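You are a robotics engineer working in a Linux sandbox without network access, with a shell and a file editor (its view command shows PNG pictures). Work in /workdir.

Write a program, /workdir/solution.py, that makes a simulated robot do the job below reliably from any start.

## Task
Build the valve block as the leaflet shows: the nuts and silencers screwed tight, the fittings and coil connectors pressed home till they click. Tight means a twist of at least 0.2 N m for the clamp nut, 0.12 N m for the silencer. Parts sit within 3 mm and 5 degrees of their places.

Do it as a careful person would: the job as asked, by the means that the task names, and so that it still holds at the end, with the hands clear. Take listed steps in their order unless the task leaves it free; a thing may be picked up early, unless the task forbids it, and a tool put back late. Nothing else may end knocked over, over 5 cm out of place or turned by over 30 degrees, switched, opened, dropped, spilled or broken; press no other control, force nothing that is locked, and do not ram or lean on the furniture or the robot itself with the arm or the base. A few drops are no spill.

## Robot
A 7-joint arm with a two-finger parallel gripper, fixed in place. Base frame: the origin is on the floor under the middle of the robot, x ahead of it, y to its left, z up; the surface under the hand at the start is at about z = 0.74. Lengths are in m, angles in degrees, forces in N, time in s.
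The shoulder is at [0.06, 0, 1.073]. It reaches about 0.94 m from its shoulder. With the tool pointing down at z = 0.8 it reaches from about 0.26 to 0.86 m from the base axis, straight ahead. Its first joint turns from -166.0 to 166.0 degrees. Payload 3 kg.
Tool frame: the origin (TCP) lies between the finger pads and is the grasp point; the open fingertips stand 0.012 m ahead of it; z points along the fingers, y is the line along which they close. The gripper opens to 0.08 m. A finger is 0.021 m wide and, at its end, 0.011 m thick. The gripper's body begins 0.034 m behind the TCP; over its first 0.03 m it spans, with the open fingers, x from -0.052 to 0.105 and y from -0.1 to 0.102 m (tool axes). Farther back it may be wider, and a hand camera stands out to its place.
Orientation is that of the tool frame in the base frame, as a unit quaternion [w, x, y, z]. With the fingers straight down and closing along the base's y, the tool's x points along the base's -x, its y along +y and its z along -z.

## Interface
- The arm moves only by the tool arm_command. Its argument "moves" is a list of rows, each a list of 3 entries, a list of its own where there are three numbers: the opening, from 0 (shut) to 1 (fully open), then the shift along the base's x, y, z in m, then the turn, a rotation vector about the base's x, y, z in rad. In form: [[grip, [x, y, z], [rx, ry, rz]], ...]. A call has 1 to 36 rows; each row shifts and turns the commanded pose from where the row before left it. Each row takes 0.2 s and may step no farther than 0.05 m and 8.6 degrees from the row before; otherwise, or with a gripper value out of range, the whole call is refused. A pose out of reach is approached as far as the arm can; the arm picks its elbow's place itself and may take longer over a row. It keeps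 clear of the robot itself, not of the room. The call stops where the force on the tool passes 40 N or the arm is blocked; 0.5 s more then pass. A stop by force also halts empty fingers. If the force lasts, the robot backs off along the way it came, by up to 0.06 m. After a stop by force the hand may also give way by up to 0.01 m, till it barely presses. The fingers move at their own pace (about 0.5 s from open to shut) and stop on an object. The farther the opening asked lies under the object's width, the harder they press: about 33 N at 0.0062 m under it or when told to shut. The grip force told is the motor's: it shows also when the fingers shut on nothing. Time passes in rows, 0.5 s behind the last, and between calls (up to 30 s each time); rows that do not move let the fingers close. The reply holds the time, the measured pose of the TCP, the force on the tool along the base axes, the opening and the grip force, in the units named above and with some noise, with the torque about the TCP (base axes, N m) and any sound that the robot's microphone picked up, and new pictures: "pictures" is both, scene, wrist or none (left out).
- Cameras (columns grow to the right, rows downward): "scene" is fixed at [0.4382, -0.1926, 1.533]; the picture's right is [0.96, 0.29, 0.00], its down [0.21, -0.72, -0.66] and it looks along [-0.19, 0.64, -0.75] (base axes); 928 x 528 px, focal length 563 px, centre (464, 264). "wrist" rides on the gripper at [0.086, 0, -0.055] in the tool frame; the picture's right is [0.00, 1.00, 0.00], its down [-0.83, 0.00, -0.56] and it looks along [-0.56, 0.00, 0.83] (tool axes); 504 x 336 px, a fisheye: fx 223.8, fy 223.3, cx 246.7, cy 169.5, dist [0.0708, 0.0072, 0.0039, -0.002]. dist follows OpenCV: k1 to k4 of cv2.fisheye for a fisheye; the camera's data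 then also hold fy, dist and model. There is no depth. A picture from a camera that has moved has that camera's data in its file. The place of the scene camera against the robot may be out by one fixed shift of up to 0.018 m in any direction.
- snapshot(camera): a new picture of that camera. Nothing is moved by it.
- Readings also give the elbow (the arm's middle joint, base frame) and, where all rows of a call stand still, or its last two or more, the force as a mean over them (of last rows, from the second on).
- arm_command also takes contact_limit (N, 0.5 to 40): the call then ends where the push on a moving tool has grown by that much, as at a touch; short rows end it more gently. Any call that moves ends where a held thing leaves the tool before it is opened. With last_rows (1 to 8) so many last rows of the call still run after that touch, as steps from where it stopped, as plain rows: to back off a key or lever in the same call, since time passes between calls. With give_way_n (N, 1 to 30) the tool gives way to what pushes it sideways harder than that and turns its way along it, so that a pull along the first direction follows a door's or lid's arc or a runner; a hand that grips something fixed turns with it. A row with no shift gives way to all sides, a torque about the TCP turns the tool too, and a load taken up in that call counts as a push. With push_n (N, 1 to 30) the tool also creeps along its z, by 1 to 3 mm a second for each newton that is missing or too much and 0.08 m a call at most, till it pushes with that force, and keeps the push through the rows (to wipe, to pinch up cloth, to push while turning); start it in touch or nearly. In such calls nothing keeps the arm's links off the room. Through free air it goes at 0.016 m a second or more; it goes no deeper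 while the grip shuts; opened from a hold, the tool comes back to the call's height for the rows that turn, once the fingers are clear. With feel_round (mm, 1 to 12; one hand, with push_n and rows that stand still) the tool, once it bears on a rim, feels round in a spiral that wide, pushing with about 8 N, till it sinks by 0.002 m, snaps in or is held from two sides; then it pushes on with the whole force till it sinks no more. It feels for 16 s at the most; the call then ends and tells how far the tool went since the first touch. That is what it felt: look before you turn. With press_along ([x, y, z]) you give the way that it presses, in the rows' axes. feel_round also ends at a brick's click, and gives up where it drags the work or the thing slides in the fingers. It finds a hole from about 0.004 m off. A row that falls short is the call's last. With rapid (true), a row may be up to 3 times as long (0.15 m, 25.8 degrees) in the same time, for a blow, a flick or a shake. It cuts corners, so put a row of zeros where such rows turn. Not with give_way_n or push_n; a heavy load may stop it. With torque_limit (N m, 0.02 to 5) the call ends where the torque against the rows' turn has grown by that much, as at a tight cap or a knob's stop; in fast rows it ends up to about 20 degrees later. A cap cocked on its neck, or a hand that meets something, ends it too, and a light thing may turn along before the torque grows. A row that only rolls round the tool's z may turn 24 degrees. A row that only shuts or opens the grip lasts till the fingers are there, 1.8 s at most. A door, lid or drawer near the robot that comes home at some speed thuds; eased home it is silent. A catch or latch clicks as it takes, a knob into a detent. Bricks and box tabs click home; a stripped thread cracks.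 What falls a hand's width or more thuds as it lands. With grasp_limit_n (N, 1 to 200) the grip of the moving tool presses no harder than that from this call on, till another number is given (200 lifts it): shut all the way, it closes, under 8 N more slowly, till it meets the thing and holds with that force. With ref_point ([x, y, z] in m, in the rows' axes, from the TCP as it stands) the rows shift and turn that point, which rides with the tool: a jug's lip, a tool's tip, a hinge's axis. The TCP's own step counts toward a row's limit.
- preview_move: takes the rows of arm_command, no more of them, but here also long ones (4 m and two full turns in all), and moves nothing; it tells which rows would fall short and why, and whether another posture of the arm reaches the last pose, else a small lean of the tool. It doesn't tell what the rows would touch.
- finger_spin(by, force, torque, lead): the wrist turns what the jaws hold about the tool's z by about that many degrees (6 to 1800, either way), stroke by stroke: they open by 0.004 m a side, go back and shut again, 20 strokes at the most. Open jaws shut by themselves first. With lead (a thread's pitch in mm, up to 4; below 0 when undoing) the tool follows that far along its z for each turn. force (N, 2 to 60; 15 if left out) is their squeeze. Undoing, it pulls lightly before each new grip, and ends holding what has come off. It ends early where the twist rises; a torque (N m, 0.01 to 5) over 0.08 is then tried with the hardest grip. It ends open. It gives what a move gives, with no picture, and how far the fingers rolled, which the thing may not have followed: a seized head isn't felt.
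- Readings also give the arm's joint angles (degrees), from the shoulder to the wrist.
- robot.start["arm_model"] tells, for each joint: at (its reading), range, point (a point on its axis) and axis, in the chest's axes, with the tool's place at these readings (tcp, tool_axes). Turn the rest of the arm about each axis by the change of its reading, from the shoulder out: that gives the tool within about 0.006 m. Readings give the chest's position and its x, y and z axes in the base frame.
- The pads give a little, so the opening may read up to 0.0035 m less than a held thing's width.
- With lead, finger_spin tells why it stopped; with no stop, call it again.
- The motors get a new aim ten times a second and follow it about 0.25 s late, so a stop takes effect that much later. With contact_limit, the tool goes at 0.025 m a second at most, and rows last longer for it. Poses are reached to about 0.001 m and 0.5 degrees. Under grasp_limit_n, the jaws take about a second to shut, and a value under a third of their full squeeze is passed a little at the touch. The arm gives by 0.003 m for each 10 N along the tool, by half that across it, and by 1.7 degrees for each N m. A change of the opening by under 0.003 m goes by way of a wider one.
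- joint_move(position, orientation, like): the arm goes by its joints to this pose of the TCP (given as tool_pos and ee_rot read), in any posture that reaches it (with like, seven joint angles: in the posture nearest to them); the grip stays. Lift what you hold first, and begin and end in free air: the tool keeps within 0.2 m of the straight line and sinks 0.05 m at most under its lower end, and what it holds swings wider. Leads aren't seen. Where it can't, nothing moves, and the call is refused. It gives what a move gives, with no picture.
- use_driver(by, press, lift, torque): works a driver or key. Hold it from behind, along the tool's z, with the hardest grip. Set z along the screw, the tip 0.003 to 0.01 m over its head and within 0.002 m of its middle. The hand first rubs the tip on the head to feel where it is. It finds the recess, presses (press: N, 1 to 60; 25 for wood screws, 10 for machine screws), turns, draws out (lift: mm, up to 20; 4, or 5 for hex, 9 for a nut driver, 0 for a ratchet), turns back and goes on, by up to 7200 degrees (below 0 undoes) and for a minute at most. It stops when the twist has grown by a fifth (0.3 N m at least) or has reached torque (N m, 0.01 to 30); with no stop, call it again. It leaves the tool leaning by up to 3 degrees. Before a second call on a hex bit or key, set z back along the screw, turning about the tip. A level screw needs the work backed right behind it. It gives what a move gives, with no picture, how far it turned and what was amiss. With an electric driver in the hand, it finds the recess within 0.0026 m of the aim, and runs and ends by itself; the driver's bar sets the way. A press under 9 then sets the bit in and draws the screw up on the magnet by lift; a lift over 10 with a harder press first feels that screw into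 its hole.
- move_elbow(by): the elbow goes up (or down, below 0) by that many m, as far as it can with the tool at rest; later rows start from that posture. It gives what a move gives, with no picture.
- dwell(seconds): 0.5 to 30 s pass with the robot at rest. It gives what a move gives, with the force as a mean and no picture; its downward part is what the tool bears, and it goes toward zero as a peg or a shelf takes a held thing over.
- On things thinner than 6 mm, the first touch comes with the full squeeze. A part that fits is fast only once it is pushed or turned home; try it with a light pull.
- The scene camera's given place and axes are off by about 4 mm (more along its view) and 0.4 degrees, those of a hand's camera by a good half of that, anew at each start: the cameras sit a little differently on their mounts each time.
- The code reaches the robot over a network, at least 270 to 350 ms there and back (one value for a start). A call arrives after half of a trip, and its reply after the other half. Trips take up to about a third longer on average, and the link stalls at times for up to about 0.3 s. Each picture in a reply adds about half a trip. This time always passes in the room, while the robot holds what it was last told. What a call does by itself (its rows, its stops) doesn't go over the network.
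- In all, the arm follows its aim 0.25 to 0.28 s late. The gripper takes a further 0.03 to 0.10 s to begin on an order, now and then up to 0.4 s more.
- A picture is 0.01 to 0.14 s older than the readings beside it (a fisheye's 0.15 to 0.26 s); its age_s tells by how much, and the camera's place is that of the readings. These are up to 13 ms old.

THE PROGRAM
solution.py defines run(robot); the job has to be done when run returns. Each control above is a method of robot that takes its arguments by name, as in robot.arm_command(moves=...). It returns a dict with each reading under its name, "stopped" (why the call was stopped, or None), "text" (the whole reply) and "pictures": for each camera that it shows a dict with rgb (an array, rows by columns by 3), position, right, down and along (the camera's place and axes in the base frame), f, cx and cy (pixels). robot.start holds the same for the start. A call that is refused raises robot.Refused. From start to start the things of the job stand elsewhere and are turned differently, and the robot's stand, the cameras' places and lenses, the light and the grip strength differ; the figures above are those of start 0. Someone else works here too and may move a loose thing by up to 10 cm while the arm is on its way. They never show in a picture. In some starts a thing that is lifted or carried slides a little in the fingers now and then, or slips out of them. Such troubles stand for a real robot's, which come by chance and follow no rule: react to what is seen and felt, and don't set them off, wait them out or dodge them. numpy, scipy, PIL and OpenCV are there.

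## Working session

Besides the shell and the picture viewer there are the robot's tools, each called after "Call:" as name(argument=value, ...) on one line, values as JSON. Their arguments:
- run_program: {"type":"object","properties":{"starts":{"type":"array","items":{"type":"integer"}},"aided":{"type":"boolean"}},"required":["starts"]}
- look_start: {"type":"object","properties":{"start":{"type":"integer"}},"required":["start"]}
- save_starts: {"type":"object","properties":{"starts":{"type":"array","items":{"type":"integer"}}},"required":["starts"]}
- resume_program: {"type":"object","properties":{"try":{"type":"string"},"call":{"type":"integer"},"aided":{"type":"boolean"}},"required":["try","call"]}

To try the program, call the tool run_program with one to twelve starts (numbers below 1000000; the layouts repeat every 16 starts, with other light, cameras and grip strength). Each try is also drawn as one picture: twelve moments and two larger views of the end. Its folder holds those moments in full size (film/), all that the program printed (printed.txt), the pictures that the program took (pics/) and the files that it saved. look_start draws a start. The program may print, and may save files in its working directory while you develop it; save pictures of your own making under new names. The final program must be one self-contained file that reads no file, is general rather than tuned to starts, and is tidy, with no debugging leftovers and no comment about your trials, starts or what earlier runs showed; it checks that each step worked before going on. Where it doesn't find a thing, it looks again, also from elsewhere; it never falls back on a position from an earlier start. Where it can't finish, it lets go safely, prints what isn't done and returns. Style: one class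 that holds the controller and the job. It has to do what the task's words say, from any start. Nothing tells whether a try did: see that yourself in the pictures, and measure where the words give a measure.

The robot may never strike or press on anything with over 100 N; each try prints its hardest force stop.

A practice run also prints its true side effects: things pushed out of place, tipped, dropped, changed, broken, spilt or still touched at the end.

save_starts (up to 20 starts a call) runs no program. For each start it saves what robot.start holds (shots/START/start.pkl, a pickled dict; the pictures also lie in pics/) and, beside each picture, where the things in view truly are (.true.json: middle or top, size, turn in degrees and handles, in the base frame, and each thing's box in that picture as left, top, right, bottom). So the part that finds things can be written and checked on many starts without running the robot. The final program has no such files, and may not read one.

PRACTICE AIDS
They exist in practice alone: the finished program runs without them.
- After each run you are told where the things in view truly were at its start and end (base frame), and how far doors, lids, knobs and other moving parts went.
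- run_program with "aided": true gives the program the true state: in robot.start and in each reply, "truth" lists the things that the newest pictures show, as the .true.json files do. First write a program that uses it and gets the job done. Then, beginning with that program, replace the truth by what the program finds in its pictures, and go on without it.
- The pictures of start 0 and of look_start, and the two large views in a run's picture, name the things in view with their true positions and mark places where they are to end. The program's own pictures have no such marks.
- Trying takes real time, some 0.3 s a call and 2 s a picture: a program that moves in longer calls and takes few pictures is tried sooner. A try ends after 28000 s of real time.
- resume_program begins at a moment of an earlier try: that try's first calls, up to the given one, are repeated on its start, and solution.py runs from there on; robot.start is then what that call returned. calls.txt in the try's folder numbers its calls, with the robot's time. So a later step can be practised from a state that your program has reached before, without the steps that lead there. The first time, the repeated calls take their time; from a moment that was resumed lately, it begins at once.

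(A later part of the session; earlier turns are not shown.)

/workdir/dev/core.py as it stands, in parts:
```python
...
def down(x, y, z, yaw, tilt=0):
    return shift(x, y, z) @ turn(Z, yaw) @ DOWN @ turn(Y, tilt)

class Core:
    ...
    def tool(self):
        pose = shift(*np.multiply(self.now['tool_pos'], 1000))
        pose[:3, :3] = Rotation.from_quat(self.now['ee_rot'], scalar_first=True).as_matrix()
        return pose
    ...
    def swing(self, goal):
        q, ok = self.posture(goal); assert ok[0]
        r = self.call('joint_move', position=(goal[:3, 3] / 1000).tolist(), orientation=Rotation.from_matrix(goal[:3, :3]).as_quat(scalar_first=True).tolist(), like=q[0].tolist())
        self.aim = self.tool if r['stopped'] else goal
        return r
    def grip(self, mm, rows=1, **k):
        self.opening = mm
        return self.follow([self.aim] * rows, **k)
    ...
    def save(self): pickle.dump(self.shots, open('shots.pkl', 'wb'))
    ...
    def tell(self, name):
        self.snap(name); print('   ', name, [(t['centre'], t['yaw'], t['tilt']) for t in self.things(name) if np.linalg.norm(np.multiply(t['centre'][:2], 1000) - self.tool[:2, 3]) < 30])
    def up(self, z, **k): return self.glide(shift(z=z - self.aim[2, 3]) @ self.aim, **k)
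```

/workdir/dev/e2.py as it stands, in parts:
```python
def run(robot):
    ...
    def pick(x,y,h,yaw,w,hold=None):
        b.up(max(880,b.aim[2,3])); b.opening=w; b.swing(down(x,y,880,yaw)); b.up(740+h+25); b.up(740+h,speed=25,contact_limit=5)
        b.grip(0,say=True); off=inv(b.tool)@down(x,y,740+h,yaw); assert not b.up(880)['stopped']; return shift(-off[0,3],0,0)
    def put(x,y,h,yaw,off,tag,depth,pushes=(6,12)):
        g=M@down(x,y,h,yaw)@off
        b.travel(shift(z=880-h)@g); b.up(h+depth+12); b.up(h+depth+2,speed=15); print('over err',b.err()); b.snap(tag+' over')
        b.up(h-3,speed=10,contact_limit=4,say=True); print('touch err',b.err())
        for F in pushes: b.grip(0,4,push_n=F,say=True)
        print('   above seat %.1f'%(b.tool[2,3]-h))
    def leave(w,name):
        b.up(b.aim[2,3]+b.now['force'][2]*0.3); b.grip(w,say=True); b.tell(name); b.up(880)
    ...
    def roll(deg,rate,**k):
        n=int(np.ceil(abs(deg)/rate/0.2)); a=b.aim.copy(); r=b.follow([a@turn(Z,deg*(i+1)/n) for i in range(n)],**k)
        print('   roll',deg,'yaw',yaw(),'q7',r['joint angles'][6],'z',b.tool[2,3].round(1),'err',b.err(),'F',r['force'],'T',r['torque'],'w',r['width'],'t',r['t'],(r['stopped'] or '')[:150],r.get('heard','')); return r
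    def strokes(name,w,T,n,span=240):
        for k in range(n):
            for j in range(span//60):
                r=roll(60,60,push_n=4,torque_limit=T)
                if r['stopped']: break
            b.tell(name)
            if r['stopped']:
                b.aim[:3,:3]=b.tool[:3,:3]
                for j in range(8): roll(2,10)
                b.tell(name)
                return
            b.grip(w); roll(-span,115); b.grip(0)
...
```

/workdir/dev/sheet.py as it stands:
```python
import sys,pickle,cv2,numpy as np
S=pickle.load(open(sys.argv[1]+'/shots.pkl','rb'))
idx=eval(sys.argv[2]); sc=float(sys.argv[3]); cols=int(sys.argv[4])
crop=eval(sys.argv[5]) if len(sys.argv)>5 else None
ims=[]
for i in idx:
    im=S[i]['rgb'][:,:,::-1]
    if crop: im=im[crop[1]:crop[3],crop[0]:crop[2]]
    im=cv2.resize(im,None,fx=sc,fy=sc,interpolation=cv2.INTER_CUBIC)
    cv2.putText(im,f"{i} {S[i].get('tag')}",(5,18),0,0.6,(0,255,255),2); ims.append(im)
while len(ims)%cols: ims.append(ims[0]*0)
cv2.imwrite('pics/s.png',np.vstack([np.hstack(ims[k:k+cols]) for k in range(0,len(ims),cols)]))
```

Call:
run_program(starts=[15,79,95,47,63], aided=true)

```text
start 15: the program ran to its end; ended at 37 s after 26 calls; force stops 0; side effects: vb base is still touched; vb silencer is still touched; picture: runs/014_start15/film.png
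truly, at the start (base frame, m): solenoid valve middle [0.314, 0.538, 0.763], turned -17.0 degrees; solenoid valve middle [0.132, 0.525, 0.763], turned 113.0 degrees; blanking block middle [0.417, 0.596, 0.753], turned -96.0 degrees; solenoid valve middle [0.58, 0.48, 0.763], turned -116.0 degrees; clamp bar middle [0.526, 0.429, 0.757], turned -48.0 degrees; clamp nut middle [0.695, 0.402, 0.748], turned 67.0 degrees; clamp nut middle [0.477, 0.164, 0.748], turned -85.0 degrees; silencer middle [0.723, 0.294, 0.763], turned 58.0 degrees; silencer middle [0.669, 0.326, 0.763], turned -102.0 degrees; push-in fitting middle [0.612, 0.311, 0.756], turned 104.0 degrees; push-in fitting middle [0.679, 0.181, 0.756], turned 160.0 degrees; push-in fitting middle [0.429, 0.454, 0.756], turned 158.0 degrees; coil connector middle [0.231, 0.506, 0.753], turned -109.0 degrees; coil connector middle [0.344, 0.653, 0.753], turned 69.0 degrees; coil connector middle [0.53, 0.554, 0.753], turned -70.0 degrees; parts holder middle [0.598, 0.201, 0.748], turned -45.0 degrees
truly, at the end (base frame, m): solenoid valve middle [0.132, 0.525, 0.763], turned 113.0 degrees; blanking block middle [0.417, 0.596, 0.753], turned -96.0 degrees; solenoid valve middle [0.58, 0.48, 0.763], turned -116.0 degrees; clamp bar middle [0.526, 0.429, 0.757], turned -48.0 degrees; clamp nut middle [0.695, 0.402, 0.748], turned 67.0 degrees; clamp nut middle [0.477, 0.164, 0.748], turned -85.0 degrees; silencer middle [0.473, 0.25, 0.79], turned 9.0 degrees; silencer middle [0.669, 0.326, 0.763], turned -102.0 degrees; push-in fitting middle [0.612, 0.311, 0.756], turned 104.0 degrees; push-in fitting middle [0.679, 0.181, 0.756], turned 160.0 degrees; push-in fitting middle [0.429, 0.454, 0.756], turned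 158.0 degrees; coil connector middle [0.53, 0.554, 0.753], turned -70.0 degrees; valve manifold middle [0.407, 0.357, 0.78], turned -45.0 degrees; parts holder middle [0.598, 0.201, 0.748], turned -45.0 degrees; wooden rest middle [0.526, 0.429, 0.746], turned -48.0 degrees; leaflet middle [0.685, 0.615, 0.873], turned -45.0 degrees
## arm_command {} t: 10.2 | tool_pos: [0.7221, 0.2927, 0.7668] | force: [-0.3, -0.1, -0.5] | mean force: [-0.4, -0.13, 0.0] | torque: [-0.01, 0.01, -0.05] | width: 0.0236 | grasp_force: 28.6
over err [-0.1  0.4  1. ]
## arm_command {'contact_limit': 4} t: 21.6 | tool_pos: [0.4735, 0.249, 0.7936] | force: [0.1, 0.8, 0.5] | torque: [0.0, -0.03, -0.02] | width: 0.0236 | grasp_force: 27.9 | stopped in row 5: TOUCH
touch err [0.6 0.  0. ]
## arm_command {'push_n': 4} t: 23.2 | tool_pos: [0.4735, 0.249, 0.7936] | force: [-1.6, -1.1, 4.6] | mean force: [-1.51, -0.75, 3.88] | torque: [0.01, 0.06, -0.04] | width: 0.0236 | grasp_force: 28.0
   above seat 2.6
    silencer [([0.473, 0.25, 0.79], 138.0, 0)]
   roll 60 yaw 64.9 q7 -31.4 z 793.8 err [-1.  0.  0.] F [-3.8, 1.8, 2.7] T [0.02, 0.01, 0.03] w 0.0236 t 25.6  
## arm_command {'push_n': 4, 'torque_limit': 0.15} t: 27.6 | tool_pos: [0.4708, 0.25, 0.7941] | force: [-1.2, 0.6, 0.1] | torque: [0.09, -0.02, 0.03] | width: 0.0236 | grasp_force: 28.0 | stopped in row 5: the torque grew by the amount asked; the commanded pose is now the measured one
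   roll 60 yaw 11.8 q7 13.5 z 794.1 err [-2.1  1.  -0. ] F [-1.2, 0.6, 0.1] T [0.09, -0.02, 0.03] w 0.0236 t 27.6 stopped in row 5: the torque grew by the amount asked; the commanded pose is now the measured one 
    silencer [([0.473, 0.25, 0.79], 24.0, 0)]
   roll 2 yaw 10.3 q7 15.1 z 794.0 err [-2.1  1.  -0.1] F [-1.0, 0.9, 3.6] T [0.02, -0.04, 0.18] w 0.0236 t 29.1  
   roll 2 yaw 8.9 q7 16.3 z 794.0 err [-2.2  1.1 -0.1] F [-2.4, -1.4, 2.2] T [0.13, -0.27, 0.41] w 0.0236 t 30.2  
   roll 2 yaw 7.7 q7 17.3 z 794.1 err [-2.3  1.1 -0. ] F [-5.0, -3.0, 0.6] T [0.34, -0.64, 0.75] w 0.0236 t 31.2  
   roll 2 yaw 5.5 q7 19.4 z 794.1 err [-2.6  1.  -0. ] F [-2.7, -3.3, 1.1] T [0.48, -0.69, 0.83] w 0.0236 t 32.2  
   roll 2 yaw 3.6 q7 20.6 z 794.5 err [-2.8  1.1  0.4] F [-4.4, -5.8, 1.4] T [0.5, -0.72, 0.86] w 0.0236 t 33.3  
   roll 2 yaw 1.8 q7 22.2 z 794.9 err [-3.3  1.3  0.8] F [-5.3, -3.8, 2.5] T [0.62, -0.74, 0.93] w 0.0237 t 34.4  
   roll 2 yaw -0.2 q7 24.0 z 795.2 err [-3.5  1.4  1.1] F [-9.1, -5.2, 3.8] T [0.66, -0.77, 0.95] w 0.0233 t 35.5  
   roll 2 yaw -1.9 q7 25.4 z 795.4 err [-3.7  1.5  1.3] F [-8.3, -3.1, 5.6] T [0.66, -0.73, 0.87] w 0.0233 t 36.5  
    silencer [([0.473, 0.25, 0.79], 9.0, 0)]

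start 79: the program ran to its end; ended at 38 s after 26 calls; force stops 0; side effects: vb base is still touched; vb silencer is still touched; picture: runs/014_start79/film.png
truly, at the start (base frame, m): solenoid valve middle [0.314, 0.538, 0.763], turned -17.0 degrees; solenoid valve middle [0.132, 0.525, 0.763], turned 113.0 degrees; blanking block middle [0.417, 0.596, 0.753], turned -96.0 degrees; solenoid valve middle [0.58, 0.48, 0.763], turned -116.0 degrees; clamp bar middle [0.526, 0.429, 0.757], turned -48.0 degrees; clamp nut middle [0.695, 0.402, 0.748], turned 67.0 degrees; clamp nut middle [0.477, 0.164, 0.748], turned -85.0 degrees; silencer middle [0.723, 0.294, 0.763], turned 58.0 degrees; silencer middle [0.669, 0.326, 0.763], turned -102.0 degrees; push-in fitting middle [0.612, 0.311, 0.756], turned 104.0 degrees; push-in fitting middle [0.679, 0.181, 0.756], turned 160.0 degrees; push-in fitting middle [0.429, 0.454, 0.756], turned 158.0 degrees; coil connector middle [0.231, 0.506, 0.753], turned -109.0 degrees; coil connector middle [0.344, 0.653, 0.753], turned 69.0 degrees; coil connector middle [0.53, 0.554, 0.753], turned -70.0 degrees; parts holder middle [0.598, 0.201, 0.748], turned -45.0 degrees
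truly, at the end (base frame, m): solenoid valve middle [0.314, 0.538, 0.763], turned -17.0 degrees; solenoid valve middle [0.132, 0.525, 0.763], turned 113.0 degrees; blanking block middle [0.417, 0.596, 0.753], turned -96.0 degrees; solenoid valve middle [0.58, 0.48, 0.763], turned -116.0 degrees; clamp bar middle [0.526, 0.429, 0.757], turned -48.0 degrees; clamp nut middle [0.695, 0.402, 0.748], turned 67.0 degrees; clamp nut middle [0.477, 0.164, 0.748], turned -85.0 degrees; silencer middle [0.472, 0.25, 0.79], turned 8.0 degrees; silencer middle [0.669, 0.326, 0.763], turned -102.0 degrees; push-in fitting middle [0.612, 0.311, 0.756], turned 104.0 degrees; push-in fitting middle [0.679, 0.181, 0.756], turned 160.0 degrees; push-in fitting middle [0.429, 0.454, 0.756], turned 158.0 degrees; coil connector middle [0.231, 0.506, 0.753], turned -109.0 degrees; coil connector middle [0.344, 0.653, 0.753], turned 69.0 degrees; coil connector middle [0.53, 0.554, 0.753], turned -70.0 degrees; valve manifold middle [0.407, 0.357, 0.78], turned -45.0 degrees
## arm_command {} t: 11.6 | tool_pos: [0.7231, 0.2941, 0.7674] | force: [0.3, 0.6, -0.7] | mean force: [0.37, -0.26, 0.02] | torque: [0.02, -0.01, -0.02] | width: 0.0233 | grasp_force: 35.2
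over err [-0.4  0.4  0.2]
## arm_command {'contact_limit': 4} t: 22.8 | tool_pos: [0.4723, 0.2505, 0.7943] | force: [-0.7, 0.0, 0.0] | torque: [0.02, 0.01, -0.01] | width: 0.0233 | grasp_force: 35.1 | stopped in row 5: TOUCH
touch err [0.3 0.1 0. ]
## arm_command {'push_n': 4} t: 24.4 | tool_pos: [0.4722, 0.2505, 0.7942] | force: [0.5, -0.5, 2.6] | mean force: [-0.47, -0.69, 3.3] | torque: [-0.03, 0.11, 0.0] | width: 0.0233 | grasp_force: 35.0
   above seat 3.2
    silencer [([0.472, 0.25, 0.79], 138.0, 0)]
   roll 60 yaw 65.0 q7 -32.3 z 794.0 err [0.6 0.1 0. ] F [-0.5, -1.3, 3.0] T [0.01, 0.02, -0.05] w 0.0233 t 26.8  
## arm_command {'push_n': 4, 'torque_limit': 0.15} t: 28.8 | tool_pos: [0.4719, 0.25, 0.7944] | force: [-1.7, 0.5, 1.4] | torque: [0.02, -0.04, 0.02] | width: 0.0233 | grasp_force: 35.1 | stopped in row 5: the torque grew by the amount asked; the commanded pose is now the measured one
   roll 60 yaw 12.1 q7 12.8 z 794.4 err [-0.1 -0.4  0. ] F [-1.7, 0.5, 1.4] T [0.02, -0.04, 0.02] w 0.0233 t 28.8 stopped in row 5: the torque grew by the amount asked; the commanded pose is now the measured one 
    silencer [([0.472, 0.25, 0.79], 23.0, 0)]
   roll 2 yaw 9.9 q7 14.7 z 794.3 err [-0.1 -0.4 -0.1] F [-4.6, -1.0, 1.1] T [0.01, -0.07, 0.02] w 0.0233 t 30.3  
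   roll 2 yaw 8.5 q7 15.9 z 794.4 err [-0.2 -0.4  0. ] F [-1.4, -0.2, -0.7] T [0.07, -0.2, 0.27] w 0.0233 t 31.3  
   roll 2 yaw 7.3 q7 17.3 z 794.6 err [-0.2 -0.3  0.2] F [-5.0, -1.7, 0.9] T [0.43, -0.53, 0.69] w 0.0233 t 32.3  
   roll 2 yaw 5.3 q7 18.9 z 794.9 err [-0.4 -0.3  0.5] F [-4.3, -2.4, -0.1] T [0.45, -0.63, 0.77] w 0.0233 t 33.4  
   roll 2 yaw 3.3 q7 20.3 z 795.0 err [-0.6 -0.3  0.6] F [-5.5, -3.6, 2.7] T [0.42, -0.57, 0.81] w 0.0233 t 34.5  
   roll 2 yaw 1.5 q7 21.5 z 794.9 err [-1.  -0.3  0.5] F [-5.7, -3.5, 3.2] T [0.51, -0.65, 0.8] w 0.0233 t 35.5  
   roll 2 yaw -1.0 q7 23.7 z 795.4 err [-1.3 -0.3  1. ] F [-5.5, -2.1, 3.6] T [0.4, -0.49, 0.61] w 0.0233 t 36.5  
   roll 2 yaw -3.0 q7 25.6 z 795.9 err [-1.3 -0.1  1.5] F [-5.2, -3.4, 2.9] T [0.58, -0.56, 0.64] w 0.0233 t 37.6  
    silencer [([0.472, 0.25, 0.79], 8.0, 0)]

start 95: the program ran to its end; ended at 176 s after 105 calls; force stops 2, the hardest at 40 N; side effects: vb swing is still touched; picture: runs/014_start95/film.png
truly, at the start (base frame, m): solenoid valve middle [0.314, 0.538, 0.763], turned -17.0 degrees; solenoid valve middle [0.132, 0.525, 0.763], turned 113.0 degrees; blanking block middle [0.417, 0.596, 0.753], turned -96.0 degrees; solenoid valve middle [0.58, 0.48, 0.763], turned -116.0 degrees; clamp bar middle [0.526, 0.429, 0.757], turned -48.0 degrees; clamp nut middle [0.695, 0.402, 0.748], turned 67.0 degrees; clamp nut middle [0.477, 0.164, 0.748], turned -85.0 degrees; silencer middle [0.723, 0.294, 0.763], turned 58.0 degrees; silencer middle [0.668, 0.326, 0.763], turned -102.0 degrees; push-in fitting middle [0.611, 0.312, 0.756], turned 104.0 degrees; push-in fitting middle [0.679, 0.181, 0.756], turned 160.0 degrees; push-in fitting middle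 [0.429, 0.454, 0.756], turned 158.0 degrees; coil connector middle [0.231, 0.506, 0.753], turned -109.0 degrees; coil connector middle [0.344, 0.653, 0.753], turned 69.0 degrees; coil connector middle [0.53, 0.554, 0.753], turned -70.0 degrees; valve manifold middle [0.407, 0.357, 0.78], turned -45.0 degrees
truly, at the end (base frame, m): solenoid valve middle [0.398, 0.437, 0.794], turned -55.0 degrees; solenoid valve middle [0.132, 0.525, 0.763], turned 113.0 degrees; blanking block middle [0.417, 0.596, 0.753], turned -96.0 degrees; solenoid valve middle [0.58, 0.48, 0.763], turned -116.0 degrees; clamp bar middle [0.425, 0.39, 0.802], turned -54.0 degrees; clamp nut middle [0.368, 0.467, 0.818], turned -22.0 degrees; clamp nut middle [0.477, 0.164, 0.748], turned -85.0 degrees; silencer middle [0.723, 0.294, 0.763], turned 58.0 degrees; silencer middle [0.668, 0.326, 0.763], turned -102.0 degrees; push-in fitting middle [0.611, 0.312, 0.756], turned 104.0 degrees; push-in fitting middle [0.679, 0.181, 0.756], turned 160.0 degrees; push-in fitting middle [0.436, 0.461, 0.756], turned 153.0 degrees; coil connector middle [0.231, 0.506, 0.753], turned -109.0 degrees; coil connector middle [0.344, 0.653, 0.753], turned 69.0 degrees; coil connector middle [0.53, 0.554, 0.753], turned -70.0 degrees; valve manifold middle [0.417, 0.384, 0.78], turned -54.0 degrees
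rm_command {} t: 156.7 | tool_pos: [0.3532, 0.4224, 0.8175] | force: [-2.5, -1.8, 0.7] | torque: [0.07, 0.08, -0.13] | width: 0.0388 | grasp_force: 0.2 | stopped in row 11: the force on the tool passed its limit at 40 N (the readings are from after the stop); the commanded pose is now the measured one
   roll -240 yaw 129.6 q7 -72.6 z 817.5 err [0. 0. 0.] F [-2.5, -1.8, 0.7] T [0.07, 0.08, -0.13] w 0.0388 t 156.7 stopped in row 11: the force on the tool passed its limit at 40 N (the readings are from after the stop); the commanded pose is now the measured one 
   roll 60 yaw 69.1 q7 -18.0 z 807.5 err [ 0.5  0.1 -0. ] F [0.2, -0.5, 0.4] T [-0.01, -0.01, -0.03] w 0.0 t 159.9  
   roll 60 yaw 9.5 q7 34.8 z 802.0 err [ 0.   2.  -0.1] F [-4.0, 0.8, 5.8] T [0.29, -0.04, 0.16] w 0.0 t 161.8  
   roll 60 yaw -50.7 q7 87.5 z 800.7 err [ 0.7  0.2 -0. ] F [0.0, -1.1, -1.2] T [-0.01, -0.05, 0.0] w 0.0 t 163.7  
## arm_command {'push_n': 4, 'torque_limit': 0.25} t: 165.7 | tool_pos: [0.3538, 0.4184, 0.794] | force: [-0.7, -0.3, -0.4] | torque: [0.02, -0.03, -0.02] | width: 0.0 | grasp_force: 0.0 | stopped in row 5: the force on the tool passed its limit at 40 N (the readings are from after the stop); the commanded pose is now the measured one
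   roll 60 yaw -103.3 q7 120.1 z 794.0 err [ 1.  -3.5  0. ] F [-0.7, -0.3, -0.4] T [0.02, -0.03, -0.02] w 0.0 t 165.7 stopped in row 5: the force on the tool passed its limit at 40 N (the readings are from after the stop); the commanded pose is now the measured one 
    clamp nut []
   roll 2 yaw -105.0 q7 119.0 z 793.6 err [ 1.9 -3.5 -0.4] F [0.3, -0.6, -0.7] T [-0.01, 0.02, 0.02] w 0.0 t 167.3  
   roll 2 yaw -107.0 q7 118.7 z 793.4 err [ 1.5 -3.4 -0.6] F [1.0, -0.5, 3.4] T [0.02, -0.09, 0.0] w 0.0002 t 168.4  
   roll 2 yaw -109.1 q7 118.6 z 793.4 err [ 1.7 -3.6 -0.6] F [0.5, -0.1, 1.4] T [-0.04, -0.05, -0.04] w 0.0001 t 169.5  
   roll 2 yaw -111.0 q7 118.6 z 793.8 err [ 2.4 -3.4 -0.2] F [-0.2, -0.9, -0.1] T [-0.01, 0.0, 0.06] w 0.0001 t 170.5  
   roll 2 yaw -112.6 q7 118.7 z 793.6 err [ 2.3 -4.8 -0.4] F [0.2, 0.2, 0.2] T [0.0, 0.0, -0.03] w 0.0001 t 172.4  
   roll 2 yaw -112.6 q7 118.7 z 793.6 err [ 2.4 -4.8 -0.4] F [0.0, -0.2, 0.2] T [0.01, 0.02, 0.0] w 0.0001 t 173.4  
   roll 2 yaw -112.6 q7 118.7 z 793.6 err [ 2.4 -4.8 -0.4] F [-0.6, -0.4, 1.4] T [0.0, -0.03, 0.05] w 0.0001 t 174.5  
   roll 2 yaw -112.6 q7 118.7 z 793.6 err [ 2.4 -4.8 -0.4] F [-0.5, -0.4, 0.2] T [-0.03, 0.01, -0.01] w 0.0001 t 175.6  
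    clamp nut []

start 47: the program ran to its end; ended at 269 s after 59 calls; force stops 0; side effects: none; picture: runs/014_start47/film.png
truly, at the start (base frame, m): solenoid valve middle [0.314, 0.538, 0.763], turned -17.0 degrees; solenoid valve middle [0.132, 0.525, 0.763], turned 113.0 degrees; blanking block middle [0.417, 0.596, 0.753], turned -96.0 degrees; solenoid valve middle [0.58, 0.48, 0.763], turned -116.0 degrees; clamp bar middle [0.526, 0.429, 0.757], turned -48.0 degrees; clamp nut middle [0.695, 0.402, 0.748], turned 67.0 degrees; clamp nut middle [0.477, 0.164, 0.748], turned -85.0 degrees; silencer middle [0.723, 0.294, 0.763], turned 58.0 degrees; silencer middle [0.669, 0.326, 0.763], turned -102.0 degrees; push-in fitting middle [0.612, 0.311, 0.756], turned 104.0 degrees; push-in fitting middle [0.679, 0.181, 0.756], turned 160.0 degrees; push-in fitting middle [0.429, 0.454, 0.756], turned 158.0 degrees; coil connector middle [0.231, 0.506, 0.753], turned -109.0 degrees; coil connector middle [0.344, 0.653, 0.753], turned 69.0 degrees; coil connector middle [0.53, 0.554, 0.753], turned -70.0 degrees; parts holder middle [0.598, 0.201, 0.748], turned -45.0 degrees
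truly, at the end (base frame, m): solenoid valve middle [0.38, 0.406, 0.794], turned -45.0 degrees; solenoid valve middle [0.132, 0.525, 0.763], turned 113.0 degrees; blanking block middle [0.417, 0.596, 0.753], turned -96.0 degrees; solenoid valve middle [0.58, 0.48, 0.763], turned -116.0 degrees; clamp bar middle [0.414, 0.363, 0.802], turned -45.0 degrees; clamp nut middle [0.345, 0.432, 0.815], turned 165.0 degrees; clamp nut middle [0.477, 0.164, 0.748], turned -85.0 degrees; silencer middle [0.723, 0.294, 0.763], turned 58.0 degrees; silencer middle [0.669, 0.326, 0.763], turned -102.0 degrees; push-in fitting middle [0.612, 0.311, 0.756], turned 104.0 degrees; push-in fitting middle [0.679, 0.181, 0.756], turned 160.0 degrees; coil connector middle [0.231, 0.506, 0.753], turned -109.0 degrees; coil connector middle [0.344, 0.653, 0.753], turned 69.0 degrees; coil connector middle [0.53, 0.554, 0.753], turned -70.0 degrees; valve manifold middle [0.406, 0.357, 0.78], turned -45.0 degrees; wooden rest middle [0.525, 0.428, 0.746], turned -48.0 degrees
 force: [-3.62, -0.14, 10.48] | torque: [0.08, 0.12, 0.1] | width: 0.0152 | grasp_force: 22.7
   above seat 1.2
    clamp bar [([0.414, 0.363, 0.802], -45.0, 0)]
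## arm_command {} t: 56.9 | tool_pos: [0.4201, 0.3575, 0.8113] | force: [0.3, 0.7, -0.5] | mean force: [-0.17, 0.21, 0.3] | torque: [0.02, -0.02, -0.02] | width: 0.0265 | grasp_force: 0.0
    clamp bar [([0.414, 0.363, 0.802], -45.0, 0)]
## arm_command {} t: 68.1 | tool_pos: [0.6948, 0.4021, 0.7558] | force: [0.4, 0.0, 0.1] | mean force: [0.26, 0.11, -0.21] | torque: [0.0, 0.0, -0.01] | width: 0.0271 | grasp_force: 22.4
over err [-0.1  1.1  0.5]
## arm_command {'contact_limit': 4} t: 80.5 | tool_pos: [0.3463, 0.4325, 0.8349] | force: [-0.6, -0.8, -0.2] | torque: [-0.01, -0.03, -0.04] | width: 0.0268 | grasp_force: 23.1 | stopped in row 4: TOUCH
touch err [-0.   0.8  0. ]
## arm_command {'push_n': 4} t: 82.1 | tool_pos: [0.3465, 0.4319, 0.8291] | force: [-1.0, -2.0, 0.0] | mean force: [-0.21, -0.69, 0.27] | torque: [0.03, -0.05, -0.01] | width: 0.0268 | grasp_force: 23.0
   above seat 6.6
    clamp nut [([0.346, 0.432, 0.821], 176.0, 0)]
## finger_spin {'by': 1800, 'lead': 1.0, 'torque': 0.25} t: 147.6 | tool_pos: [0.346, 0.4321, 0.8264] | force: [0.5, -0.8, 0.4] | mean force: [0.27, -0.14, -0.02] | torque: [-0.01, -0.01, -0.01] | width: 0.0418 | grasp_force: 0.0 | fingers rolled: 1140.0 | strokes: 7
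    clamp nut [([0.346, 0.432, 0.818], 113.0, 0)]
## finger_spin {'by': 1800, 'lead': 1.0, 'torque': 0.25} t: 209.3 | tool_pos: [0.3454, 0.4317, 0.8236] | force: [0.8, -0.7, -0.1] | mean force: [-0.19, -0.49, -0.06] | torque: [0.0, 0.0, -0.02] | width: 0.0415 | grasp_force: 0.0 | fingers rolled: 900.0 | strokes: 6
    clamp nut [([0.345, 0.432, 0.815], -71.0, 0)]
## finger_spin {'by': 1800, 'lead': 1.0, 'torque': 0.25} t: 236.8 | tool_pos: [0.3453, 0.4314, 0.824] | force: [-0.5, 0.6, -0.3] | mean force: [-0.06, 0.19, 0.02] | torque: [0.02, 0.01, 0.01] | width: 0.0412 | grasp_force: 0.0 | fingers rolled: 159.0 | strokes: 3 | stopped: the twist at the wrist rose to the torque asked for
    clamp nut [([0.345, 0.432, 0.815], 167.0, 0)]
## finger_spin {'by': 1800, 'lead': 1.0, 'torque': 0.25} t: 268.7 | tool_pos: [0.3454, 0.432, 0.824] | force: [0.5, 0.4, -0.1] | mean force: [0.07, -0.15, 0.15] | torque: [-0.03, 0.02, -0.02] | width: 0.0417 | grasp_force: 0.1 | fingers rolled: 62.0 | strokes: 4 | stopped: the twist at the wrist rose to the torque asked for
    clamp nut [([0.345, 0.432, 0.815], 165.0, 0)]

start 63: the program ran to its end; ended at 119 s after 69 calls; force stops 0; side effects: vb plug is still touched; picture: runs/014_start63/film.png
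truly, at the start (base frame, m): solenoid valve middle [0.314, 0.538, 0.763], turned -17.0 degrees; solenoid valve middle [0.132, 0.525, 0.763], turned 113.0 degrees; blanking block middle [0.417, 0.596, 0.753], turned -96.0 degrees; solenoid valve middle [0.58, 0.48, 0.763], turned -116.0 degrees; clamp bar middle [0.526, 0.429, 0.757], turned -48.0 degrees; clamp nut middle [0.695, 0.402, 0.748], turned 67.0 degrees; clamp nut middle [0.477, 0.164, 0.748], turned -85.0 degrees; silencer middle [0.723, 0.294, 0.763], turned 58.0 degrees; silencer middle [0.668, 0.326, 0.763], turned -102.0 degrees; push-in fitting middle [0.611, 0.312, 0.756], turned 104.0 degrees; push-in fitting middle [0.679, 0.181, 0.756], turned 160.0 degrees; push-in fitting middle [0.429, 0.454, 0.756], turned 158.0 degrees; coil connector middle [0.231, 0.506, 0.753], turned -109.0 degrees; coil connector middle [0.344, 0.653, 0.753], turned 69.0 degrees; coil connector middle [0.53, 0.554, 0.753], turned -70.0 degrees; parts holder middle [0.598, 0.202, 0.748], turned -45.0 degrees
truly, at the end (base frame, m): solenoid valve middle [0.38, 0.407, 0.794], turned -45.0 degrees; solenoid valve middle [0.132, 0.525, 0.763], turned 113.0 degrees; blanking block middle [0.417, 0.596, 0.753], turned -96.0 degrees; solenoid valve middle [0.456, 0.33, 0.795], turned -45.0 degrees; clamp bar middle [0.526, 0.429, 0.757], turned -48.0 degrees; clamp nut middle [0.695, 0.402, 0.748], turned 67.0 degrees; clamp nut middle [0.477, 0.164, 0.748], turned -85.0 degrees; silencer middle [0.723, 0.294, 0.763], turned 58.0 degrees; silencer middle [0.668, 0.326, 0.763], turned -102.0 degrees; push-in fitting middle [0.611, 0.312, 0.756], turned 104.0 degrees; push-in fitting middle [0.679, 0.181, 0.756],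 turned 160.0 degrees; coil connector middle [0.231, 0.506, 0.753], turned -109.0 degrees; coil connector middle [0.469, 0.342, 0.825], turned 135.0 degrees; coil connector middle [0.53, 0.554, 0.753], turned -70.0 degrees; valve manifold middle [0.407, 0.357, 0.78], turned -45.0 degrees; wooden rest middle [0.526, 0.429, 0.746], turned -48.0 degrees
_command {'contact_limit': 5} t: 70.6 | tool_pos: [0.5297, 0.5548, 0.7816] | force: [-0.3, 0.4, -0.3] | torque: [0.02, -0.04, -0.03] | width: 0.0446 | grasp_force: 0.1 | stopped in row 3: TOUCH
## arm_command {} t: 72.0 | tool_pos: [0.5297, 0.5546, 0.7818] | force: [0.6, 0.2, 0.4] | mean force: [-0.15, -0.14, 0.22] | torque: [-0.01, 0.02, -0.01] | width: 0.0002 | grasp_force: 27.2
    coil connector [([0.53, 0.554, 0.753], -70.0, 0)]
over err [0.6 0.3 0.9]
## arm_command {'contact_limit': 4} t: 85.4 | tool_pos: [0.3926, 0.418, 0.83] | force: [-0.4, 0.8, 0.0] | torque: [0.02, 0.0, 0.01] | width: 0.0002 | grasp_force: 26.6 | stopped in row 6: TOUCH
touch err [ 0.7 -0.1  0. ]
## arm_command {'push_n': 6} t: 87.1 | tool_pos: [0.3926, 0.4181, 0.8299] | force: [-0.9, -1.4, 5.6] | mean force: [-1.18, -1.31, 5.17] | torque: [-0.05, 0.03, 0.01] | width: 0.0002 | grasp_force: 26.9
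## arm_command {'push_n': 10} t: 88.7 | tool_pos: [0.3927, 0.4182, 0.8299] | force: [-2.2, -2.7, 9.2] | mean force: [-2.22, -2.75, 9.44] | torque: [-0.05, 0.08, 0.03] | width: 0.0002 | grasp_force: 26.4
   above seat -0.3
## arm_command {} t: 91.0 | tool_pos: [0.3922, 0.4189, 0.8289] | force: [-0.1, -0.4, 0.1] | mean force: [0.01, -0.11, 0.79] | torque: [-0.02, -0.01, 0.03] | width: 0.0359 | grasp_force: 0.0
    coil connector []
## arm_command {} t: 101.5 | tool_pos: [0.3441, 0.6527, 0.759] | force: [-0.3, 0.4, -0.3] | mean force: [0.11, 0.01, -0.23] | torque: [-0.01, -0.01, -0.01] | width: 0.0214 | grasp_force: 38.1
    coil connector [([0.344, 0.653, 0.874], 68.0, 0)]
over err [0.1 0.2 0.2]
## arm_command {'contact_limit': 4} t: 113.4 | tool_pos: [0.4693, 0.3424, 0.8358] | force: [-0.7, -0.1, 0.3] | torque: [-0.01, 0.04, 0.02] | width: 0.0214 | grasp_force: 37.5 | stopped in row 4: TOUCH
touch err [0.3 0.4 0. ]
## arm_command {'push_n': 6} t: 115.0 | tool_pos: [0.4692, 0.3421, 0.832] | force: [-0.4, 0.0, -0.4] | mean force: [-1.34, -0.64, 4.24] | torque: [0.0, 0.02, -0.01] | width: 0.0214 | grasp_force: 38.0
## arm_command {'push_n': 10} t: 116.7 | tool_pos: [0.4685, 0.3426, 0.83] | force: [-2.4, -2.1, 9.0] | mean force: [-2.58, -2.15, 8.42] | torque: [-0.14, 0.07, -0.05] | width: 0.0214 | grasp_force: 37.6 | heard: snap
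   above seat -0.2
## arm_command {'contact_limit': 5} t: 118.0 | tool_pos: [0.4683, 0.3424, 0.83] | force: [0.0, -0.7, 0.8] | torque: [0.03, 0.0, 0.02] | width: 0.0214 | grasp_force: 37.8 | stopped in row 2: TOUCH
    coil connector [([0.469, 0.342, 0.825], 135.0, 1)]
```

```bash
cd /workdir; cat runs/014_start95/printed.txt | cut -c1-250 | head -75; python3 dev/sheet.py runs/014_start15 "range(0,4)" 1 2
```

```text
## arm_command {} t: 12.4 | tool_pos: [0.3144, 0.538, 0.762] | force: [-0.1, 0.4, 0.2] | mean force: [-0.27, -0.06, 0.4] | torque: [-0.01, 0.04, -0.02] | width: 0.0558 | grasp_force: 23.9
over err [ 0.3 -0.6 -0.3]
## arm_command {'contact_limit': 4} t: 22.4 | tool_pos: [0.3804, 0.4061, 0.7928] | force: [-1.4, -0.2, 1.0] | torque: [0.03, 0.0, 0.02] | width: 0.0558 | grasp_force: 22.9 | stopped in row 7: TOUCH
touch err [-0.1  0.1  0. ]
## arm_command {'push_n': 6} t: 24.0 | tool_pos: [0.3805, 0.4064, 0.7927] | force: [-1.9, -0.3, 5.5] | mean force: [-0.61, -0.9, 4.14] | torque: [0.08, -0.09, -0.03] | width: 0.0558 | grasp_force: 22.7
## arm_command {'push_n': 12} t: 25.8 | tool_pos: [0.3805, 0.4064, 0.7927] | force: [-4.3, -1.7, 10.8] | mean force: [-2.86, -1.77, 10.15] | torque: [-0.29, 0.22, -0.02] | width: 0.0558 | grasp_force: 23.1
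   above seat -0.5
## arm_command {} t: 29.0 | tool_pos: [0.3805, 0.4063, 0.7926] | force: [0.5, 0.3, -0.1] | mean force: [-0.12, 0.23, 0.0] | torque: [0.0, 0.01, 0.01] | width: 0.0694 | grasp_force: 0.2
    solenoid valve [([0.38, 0.407, 0.794], -45.0, 0)]
## arm_command {} t: 38.6 | tool_pos: [0.5313, 0.4229, 0.7652] | force: [-0.4, -0.2, 0.1] | mean force: [-0.21, -0.33, 0.42] | torque: [0.02, 0.0, 0.0] | width: 0.015 | grasp_force: 22.9
## arm_command {} t: 42.1 | tool_pos: [0.5311, 0.4228, 0.8806] | force: [-0.4, 0.5, -1.6] | mean force: [0.01, 0.19, -0.87] | torque: [-0.01, 0.0, 0.01] | width: 0.015 | grasp_force: 22.5
    clamp bar [([0.526, 0.429, 0.872], -48.0, 0)]
over err [0.1 0.7 0.8]
## arm_command {'contact_limit': 4} t: 52.6 | tool_pos: [0.4199, 0.358, 0.8104] | force: [0.1, -0.5, -0.6] | torque: [-0.02, -0.02, 0.03] | width: 0.015 | grasp_force: 23.4 | stopped in row 16: TOUCH
touch err [ 0.1 -0.2  0. ]
## arm_command {'push_n': 6} t: 54.3 | tool_pos: [0.4201, 0.3582, 0.8103] | force: [-1.3, -1.9, 4.9] | mean force: [-1.26, -1.04, 3.9] | torque: [0.05, 0.02, -0.01] | width: 0.015 | grasp_force: 23.0
## arm_command {'push_n': 12} t: 55.9 | tool_pos: [0.4201, 0.3582, 0.8102] | force: [-1.9, -1.6, 10.5] | mean force: [-0.8, -1.53, 10.11] | torque: [-0.07, 0.02, 0.03] | width: 0.015 | grasp_force: 23.6
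   above seat 0.0
    clamp bar [([0.414, 0.364, 0.802], -45.0, 0)]
## arm_command {} t: 59.7 | tool_pos: [0.4199, 0.3581, 0.8101] | force: [-0.2, 0.7, -0.4] | mean force: [-0.15, -0.28, 0.07] | torque: [0.01, 0.01, -0.01] | width: 0.0262 | grasp_force: 0.1
    clamp bar [([0.414, 0.364, 0.802], -45.0, 0)]
## arm_command {} t: 71.6 | tool_pos: [0.6953, 0.4017, 0.7549] | force: [0.1, -1.2, -0.1] | mean force: [0.12, 0.04, 0.1] | torque: [0.01, 0.03, -0.01] | width: 0.0267 | grasp_force: 23.0
over err [ 0.3  0.3 -0.1]
## arm_command {'contact_limit': 4} t: 84.8 | tool_pos: [0.3463, 0.4317, 0.8279] | force: [0.1, -0.3, -0.1] | torque: [-0.01, 0.01, 0.02] | width: 0.0267 | grasp_force: 22.9 | stopped in row 8: TOUCH
touch err [ 0.1 -0.1  0. ]
## arm_command {'push_n': 4} t: 86.5 | tool_pos: [0.3463, 0.4318, 0.8278] | force: [-3.3, -2.5, 1.9] | mean force: [-2.62, -2.8, 3.65] | torque: [-0.02, 0.03, 0.0] | width: 0.0267 | grasp_force: 23.0
   above seat 5.3
    clamp nut [([0.346, 0.432, 0.821], 176.0, 0)]
   roll 60 yaw 95.1 q7 -31.6 z 827.7 err [-0.4 -0.4  0. ] F [-4.4, -3.8, 6.2] T [-0.01, 0.01, -0.01] w 0.0266 t 88.9  
   roll 60 yaw 35.2 q7 22.8 z 827.5 err [-0.9 -0.1  0. ] F [-7.3, -2.5, 3.9] T [0.04, -0.01, -0.02] w 0.0266 t 90.9  
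   roll 60 yaw -24.8 q7 77.3 z 827.5 err [-1.   0.6  0. ] F [-4.6, 0.0, 2.3] T [-0.01, 0.0, 0.03] w 0.0266 t 92.7  
   roll 60 yaw -84.8 q7 119.8 z 827.3 err [-0.4  0.7 -0. ] F [-4.3, -1.8, 2.7] T [0.03, 0.11, 0.02] w 0.0266 t 94.6  
    clamp nut [([0.346, 0.432, 0.82], -66.0, 0)]
   roll -240 yaw 155.5 q7 -95.3 z 826.1 err [ 0.3  0.2 -1.2] F [0.2, -0.7, -0.2] T [0.04, -0.01, -0.02] w 0.0395 t 100.0  
   roll 60 yaw 95.3 q7 -40.4 z 825.9 err [-0.3 -0.3  0. ] F [-3.7, -3.6, 6.0] T [-0.04, -0.01, 0.02] w 0.0265 t 103.2  
   roll 60 yaw 35.0 q7 14.2 z 825.6 err [-0.7  0.   0. ] F [-3.5, -4.0, 6.6] T [-0.02, 0.0, 0.03] w 0.0265 t 105.1  
   roll 60 yaw -24.8 q7 68.2 z 825.7 err [-0.7  0.5  0. ] F [-4.7, -0.9, 3.2] T [-0.02, 0.03, 0.01] w 0.0264 t 107.0  
   roll 60 yaw -84.9 q7 120.0 z 825.4 err [-0.4  0.8  0. ] F [-3.8, -1.5, 3.2] T [-0.04, -0.06, -0.02] w 0.0264 t 109.1  
    clamp nut [([0.346, 0.432, 0.82], 52.0, 0)]
   roll -240 yaw 155.4 q7 -95.8 z 823.6 err [ 0.8  0.6 -1.8] F [0.4, 0.4, -0.7] T [0.04, -0.02, -0.02] w 0.0405 t 114.4  
   roll 60 yaw 94.8 q7 -40.7 z 823.3 err [-0.5 -0.6  0. ] F [-3.0, -1.9, 3.3] T [0.01, 0.0, -0.02] w 0.0263 t 117.8  
   roll 60 yaw 35.0 q7 13.7 z 823.1 err [-0.9 -0.1  0. ] F [-6.5, -4.1, 4.0] T [0.13, -0.05, -0.04] w 0.0263 t 119.7  
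   roll 60 yaw -25.1 q7 68.1 z 823.0 err [-1.1  0.5  0. ] F [-4.2, -2.3, 2.7] T [0.09, -0.13, -0.01] w 0.0264 t 121.6  
   roll 60 yaw -84.8 q7 120.2 z 822.9 err [-0.4  1.   0. ] F [-6.1, -0.1, 3.7] T [0.0, 0.01, 0.01] w 0.0263 t 123.5  
    clamp nut [([0.346, 0.432, 0.819], 171.0, 0)]
   roll -240 yaw 155.4 q7 -93.1 z 821.9 err [ 0.1  0.6 -1. ] F [-0.7, -0.5, 0.7] T [0.01, 0.01, -0.02] w 0.0407 t 128.3  
   roll 60 yaw 95.3 q7 -38.6 z 821.8 err [-0.3  0.1  0. ] F [-3.6, -4.8, 1.6] T [0.0, 0.08, 0.02] w 0.0266 t 131.5  
   roll 60 yaw 35.3 q7 15.6 z 821.7 err [-0.6  0.2 -0. ] F [-3.4, -3.7, 2.7] T [-0.14, -0.08, -0.01] w 0.0266 t 133.4  
   roll 60 yaw -25.0 q7 69.4 z 821.4 err [-0.6  0.5 -0. ] F [-2.8, -4.8, 5.5] T [-0.23, -0.03, 0.05] w 0.0267 t 135.4  
   roll 60 yaw -85.1 q7 120.0 z 821.3 err [-0.4  0.7  0. ] F [-2.2, -3.3, 3.0] T [-0.07, 0.07, 0.02] w 0.0267 t 137.3  
    clamp nut [([0.346, 0.432, 0.818], -70.0, 0)]
   roll -240 yaw 155.6 q7 -92.7 z 819.6 err [ 0.2  0.5 -1.7] F [-0.8, 1.1, 0.8] T [0.02, 0.0, 0.02] w 0.0409 t 142.6  
   roll 60 yaw 94.8 q7 -38.5 z 819.3 err [-0.3  0.  -0. ] F [-2.7, -2.5, 2.6] T [0.01, 0.0, 0.05] w 0.0264 t 145.7  
   roll 60 yaw 34.9 q7 15.3 z 819.0 err [-0.7  0.3 -0. ] F [-4.2, -1.3, 3.6] T [0.06, 0.0, -0.03] w 0.0264 t 147.6  
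   roll 60 yaw -25.0 q7 69.3 z 818.9 err [-0.7  0.7 -0. ] F [-3.4, -3.5, 6.1] T [0.2, 0.05, -0.06] w 0.0264 t 149.9  
   roll 60 yaw -85.2 q7 120.3 z 819.1 err [-0.3  1.5 -0. ] F [-0.2, -1.7, 6.6] T [0.02, -0.01, 0.06] w 0.0265 t 151.7  
    clamp nut [([0.346, 0.432, 0.818], 49.0, 0)]
## arm_command {} t: 156.7 | tool_pos: [0.3532, 0.4224, 0.8175] | force: [-2.5, -1.8, 0.7] | torque: [0.07, 0.08, -0.13] | width: 0.0388 | grasp_force: 0.2 | stopped in row 11: the force on the tool passed its limit at 40 N (the readings are from aft
   roll -240 yaw 129.6 q7 -72.6 z 817.5 err [0. 0. 0.] F [-2.5, -1.8, 0.7] T [0.07, 0.08, -0.13] w 0.0388 t 156.7 stopped in row 11: the force on the tool passed its limit at 40 N (the readings are from after the stop); the commanded pose is now the 
   roll 60 yaw 69.1 q7 -18.0 z 807.5 err [ 0.5  0.1 -0. ] F [0.2, -0.5, 0.4] T [-0.01, -0.01, -0.03] w 0.0 t 159.9  
   roll 60 yaw 9.5 q7 34.8 z 802.0 err [ 0.   2.  -0.1] F [-4.0, 0.8, 5.8] T [0.29, -0.04, 0.16] w 0.0 t 161.8  
   roll 60 yaw -50.7 q7 87.5 z 800.7 err [ 0.7  0.2 -0. ] F [0.0, -1.1, -1.2] T [-0.01, -0.05, 0.0] w 0.0 t 163.7  
## arm_command {'push_n': 4, 'torque_limit': 0.25} t: 165.7 | tool_pos: [0.3538, 0.4184, 0.794] | force: [-0.7, -0.3, -0.4] | torque: [0.02, -0.03, -0.02] | width: 0.0 | grasp_force: 0.0 | stopped in row 5: the force on the tool passed its limit at 4
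   roll 60 yaw -103.3 q7 120.1 z 794.0 err [ 1.  -3.5  0. ] F [-0.7, -0.3, -0.4] T [0.02, -0.03, -0.02] w 0.0 t 165.7 stopped in row 5: the force on the tool passed its limit at 40 N (the readings are from after the stop); the commanded pose is now t
    clamp nut []
   roll 2 yaw -105.0 q7 119.0 z 793.6 err [ 1.9 -3.5 -0.4] F [0.3, -0.6, -0.7] T [-0.01, 0.02, 0.02] w 0.0 t 167.3  
   roll 2 yaw -107.0 q7 118.7 z 793.4 err [ 1.5 -3.4 -0.6] F [1.0, -0.5, 3.4] T [0.02, -0.09, 0.0] w 0.0002 t 168.4  
   roll 2 yaw -109.1 q7 118.6 z 793.4 err [ 1.7 -3.6 -0.6] F [0.5, -0.1, 1.4] T [-0.04, -0.05, -0.04] w 0.0001 t 169.5  
   roll 2 yaw -111.0 q7 118.6 z 793.8 err [ 2.4 -3.4 -0.2] F [-0.2, -0.9, -0.1] T [-0.01, 0.0, 0.06] w 0.0001 t 170.5  
   roll 2 yaw -112.6 q7 118.7 z 793.6 err [ 2.3 -4.8 -0.4] F [0.2, 0.2, 0.2] T [0.0, 0.0, -0.03] w 0.0001 t 172.4  
   roll 2 yaw -112.6 q7 118.7 z 793.6 err [ 2.4 -4.8 -0.4] F [0.0, -0.2, 0.2] T [0.01, 0.02, 0.0] w 0.0001 t 173.4  
   roll 2 yaw -112.6 q7 118.7 z 793.6 err [ 2.4 -4.8 -0.4] F [-0.6, -0.4, 1.4] T [0.0, -0.03, 0.05] w 0.0001 t 174.5  
   roll 2 yaw -112.6 q7 118.7 z 793.6 err [ 2.4 -4.8 -0.4] F [-0.5, -0.4, 0.2] T [-0.03, 0.01, -0.01] w 0.0001 t 175.6  
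    clamp nut []
```

View /workdir/pics/s.png

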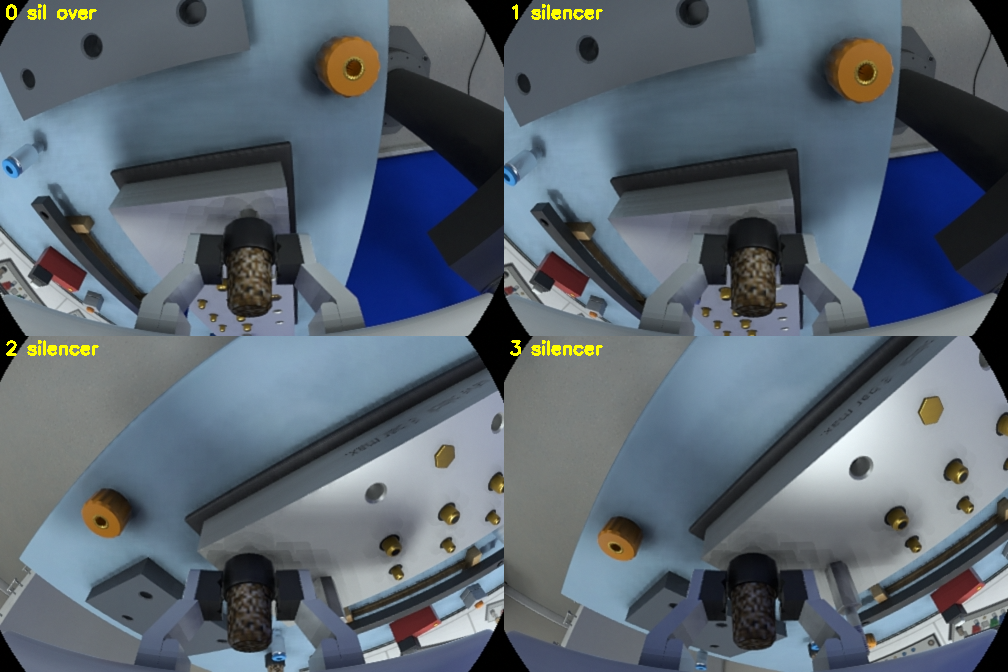

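```bash
cd /workdir; python3 - <<'E'
s=open('dev/e2.py').read()
a=s.index('    def strokes'); 
s=s[:a]+'''    def strokes(name,w,T,n,span,rate,floor):
        z=b.tool[2,3]
        for k in range(n):
            r=roll(span,rate,push_n=3,torque_limit=T); z=max(floor,z-span/360)
            b.tell(name)
            if r['stopped']:
                b.aim[:3,:3]=b.tool[:3,:3]
                for j in range(8): roll(2,10)
                b.tell(name)
                for j in range(3): roll(8,20)
                b.tell(name)
                return
            b.grip(w); b.up(z); roll(-span,115); b.grip(0)
    b.swing(down(420,330,980,45))
    if variant%2==0:
        o=pick(723,294,29,45,50); put(121.3,-29.4,764+29,173,o,'sil',7,pushes=(4,)); b.tell('silencer'); strokes('silencer',32,0.1,18,100,60,793)
    else:
        o=pick(314,538,22,-17,75); put(-54,16,H+22,0,o,'valve',8); leave(70,'solenoid valve')
        o=pick(530,554,19,20,45); b.tell('coil connector'); put(-54,33.3,H+40+19,0,o,'conn',7,pushes=(6,10)); leave(36,'coil connector')
        o=pick(526+8*.669,429-8*.743,25,-48,36); b.grip(0,5,say=True); b.tell('clamp bar')
        put(8,10,H+26+13,0,o,'bar',26); b.tell('clamp bar'); leave(26,'clamp bar')
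        o=pick(695,402,15,45,50); put(96,10,807.5+15,225,o,'nut',15,pushes=(4,)); b.tell('clamp nut')
        strokes('clamp nut',36,0.12,14,240,100,825.5)
    b.save()
'''
open('dev/e2.py','w').write(s)
E
cat dev/core.py dev/e2.py > solution.py
```

```text
(no output)
```

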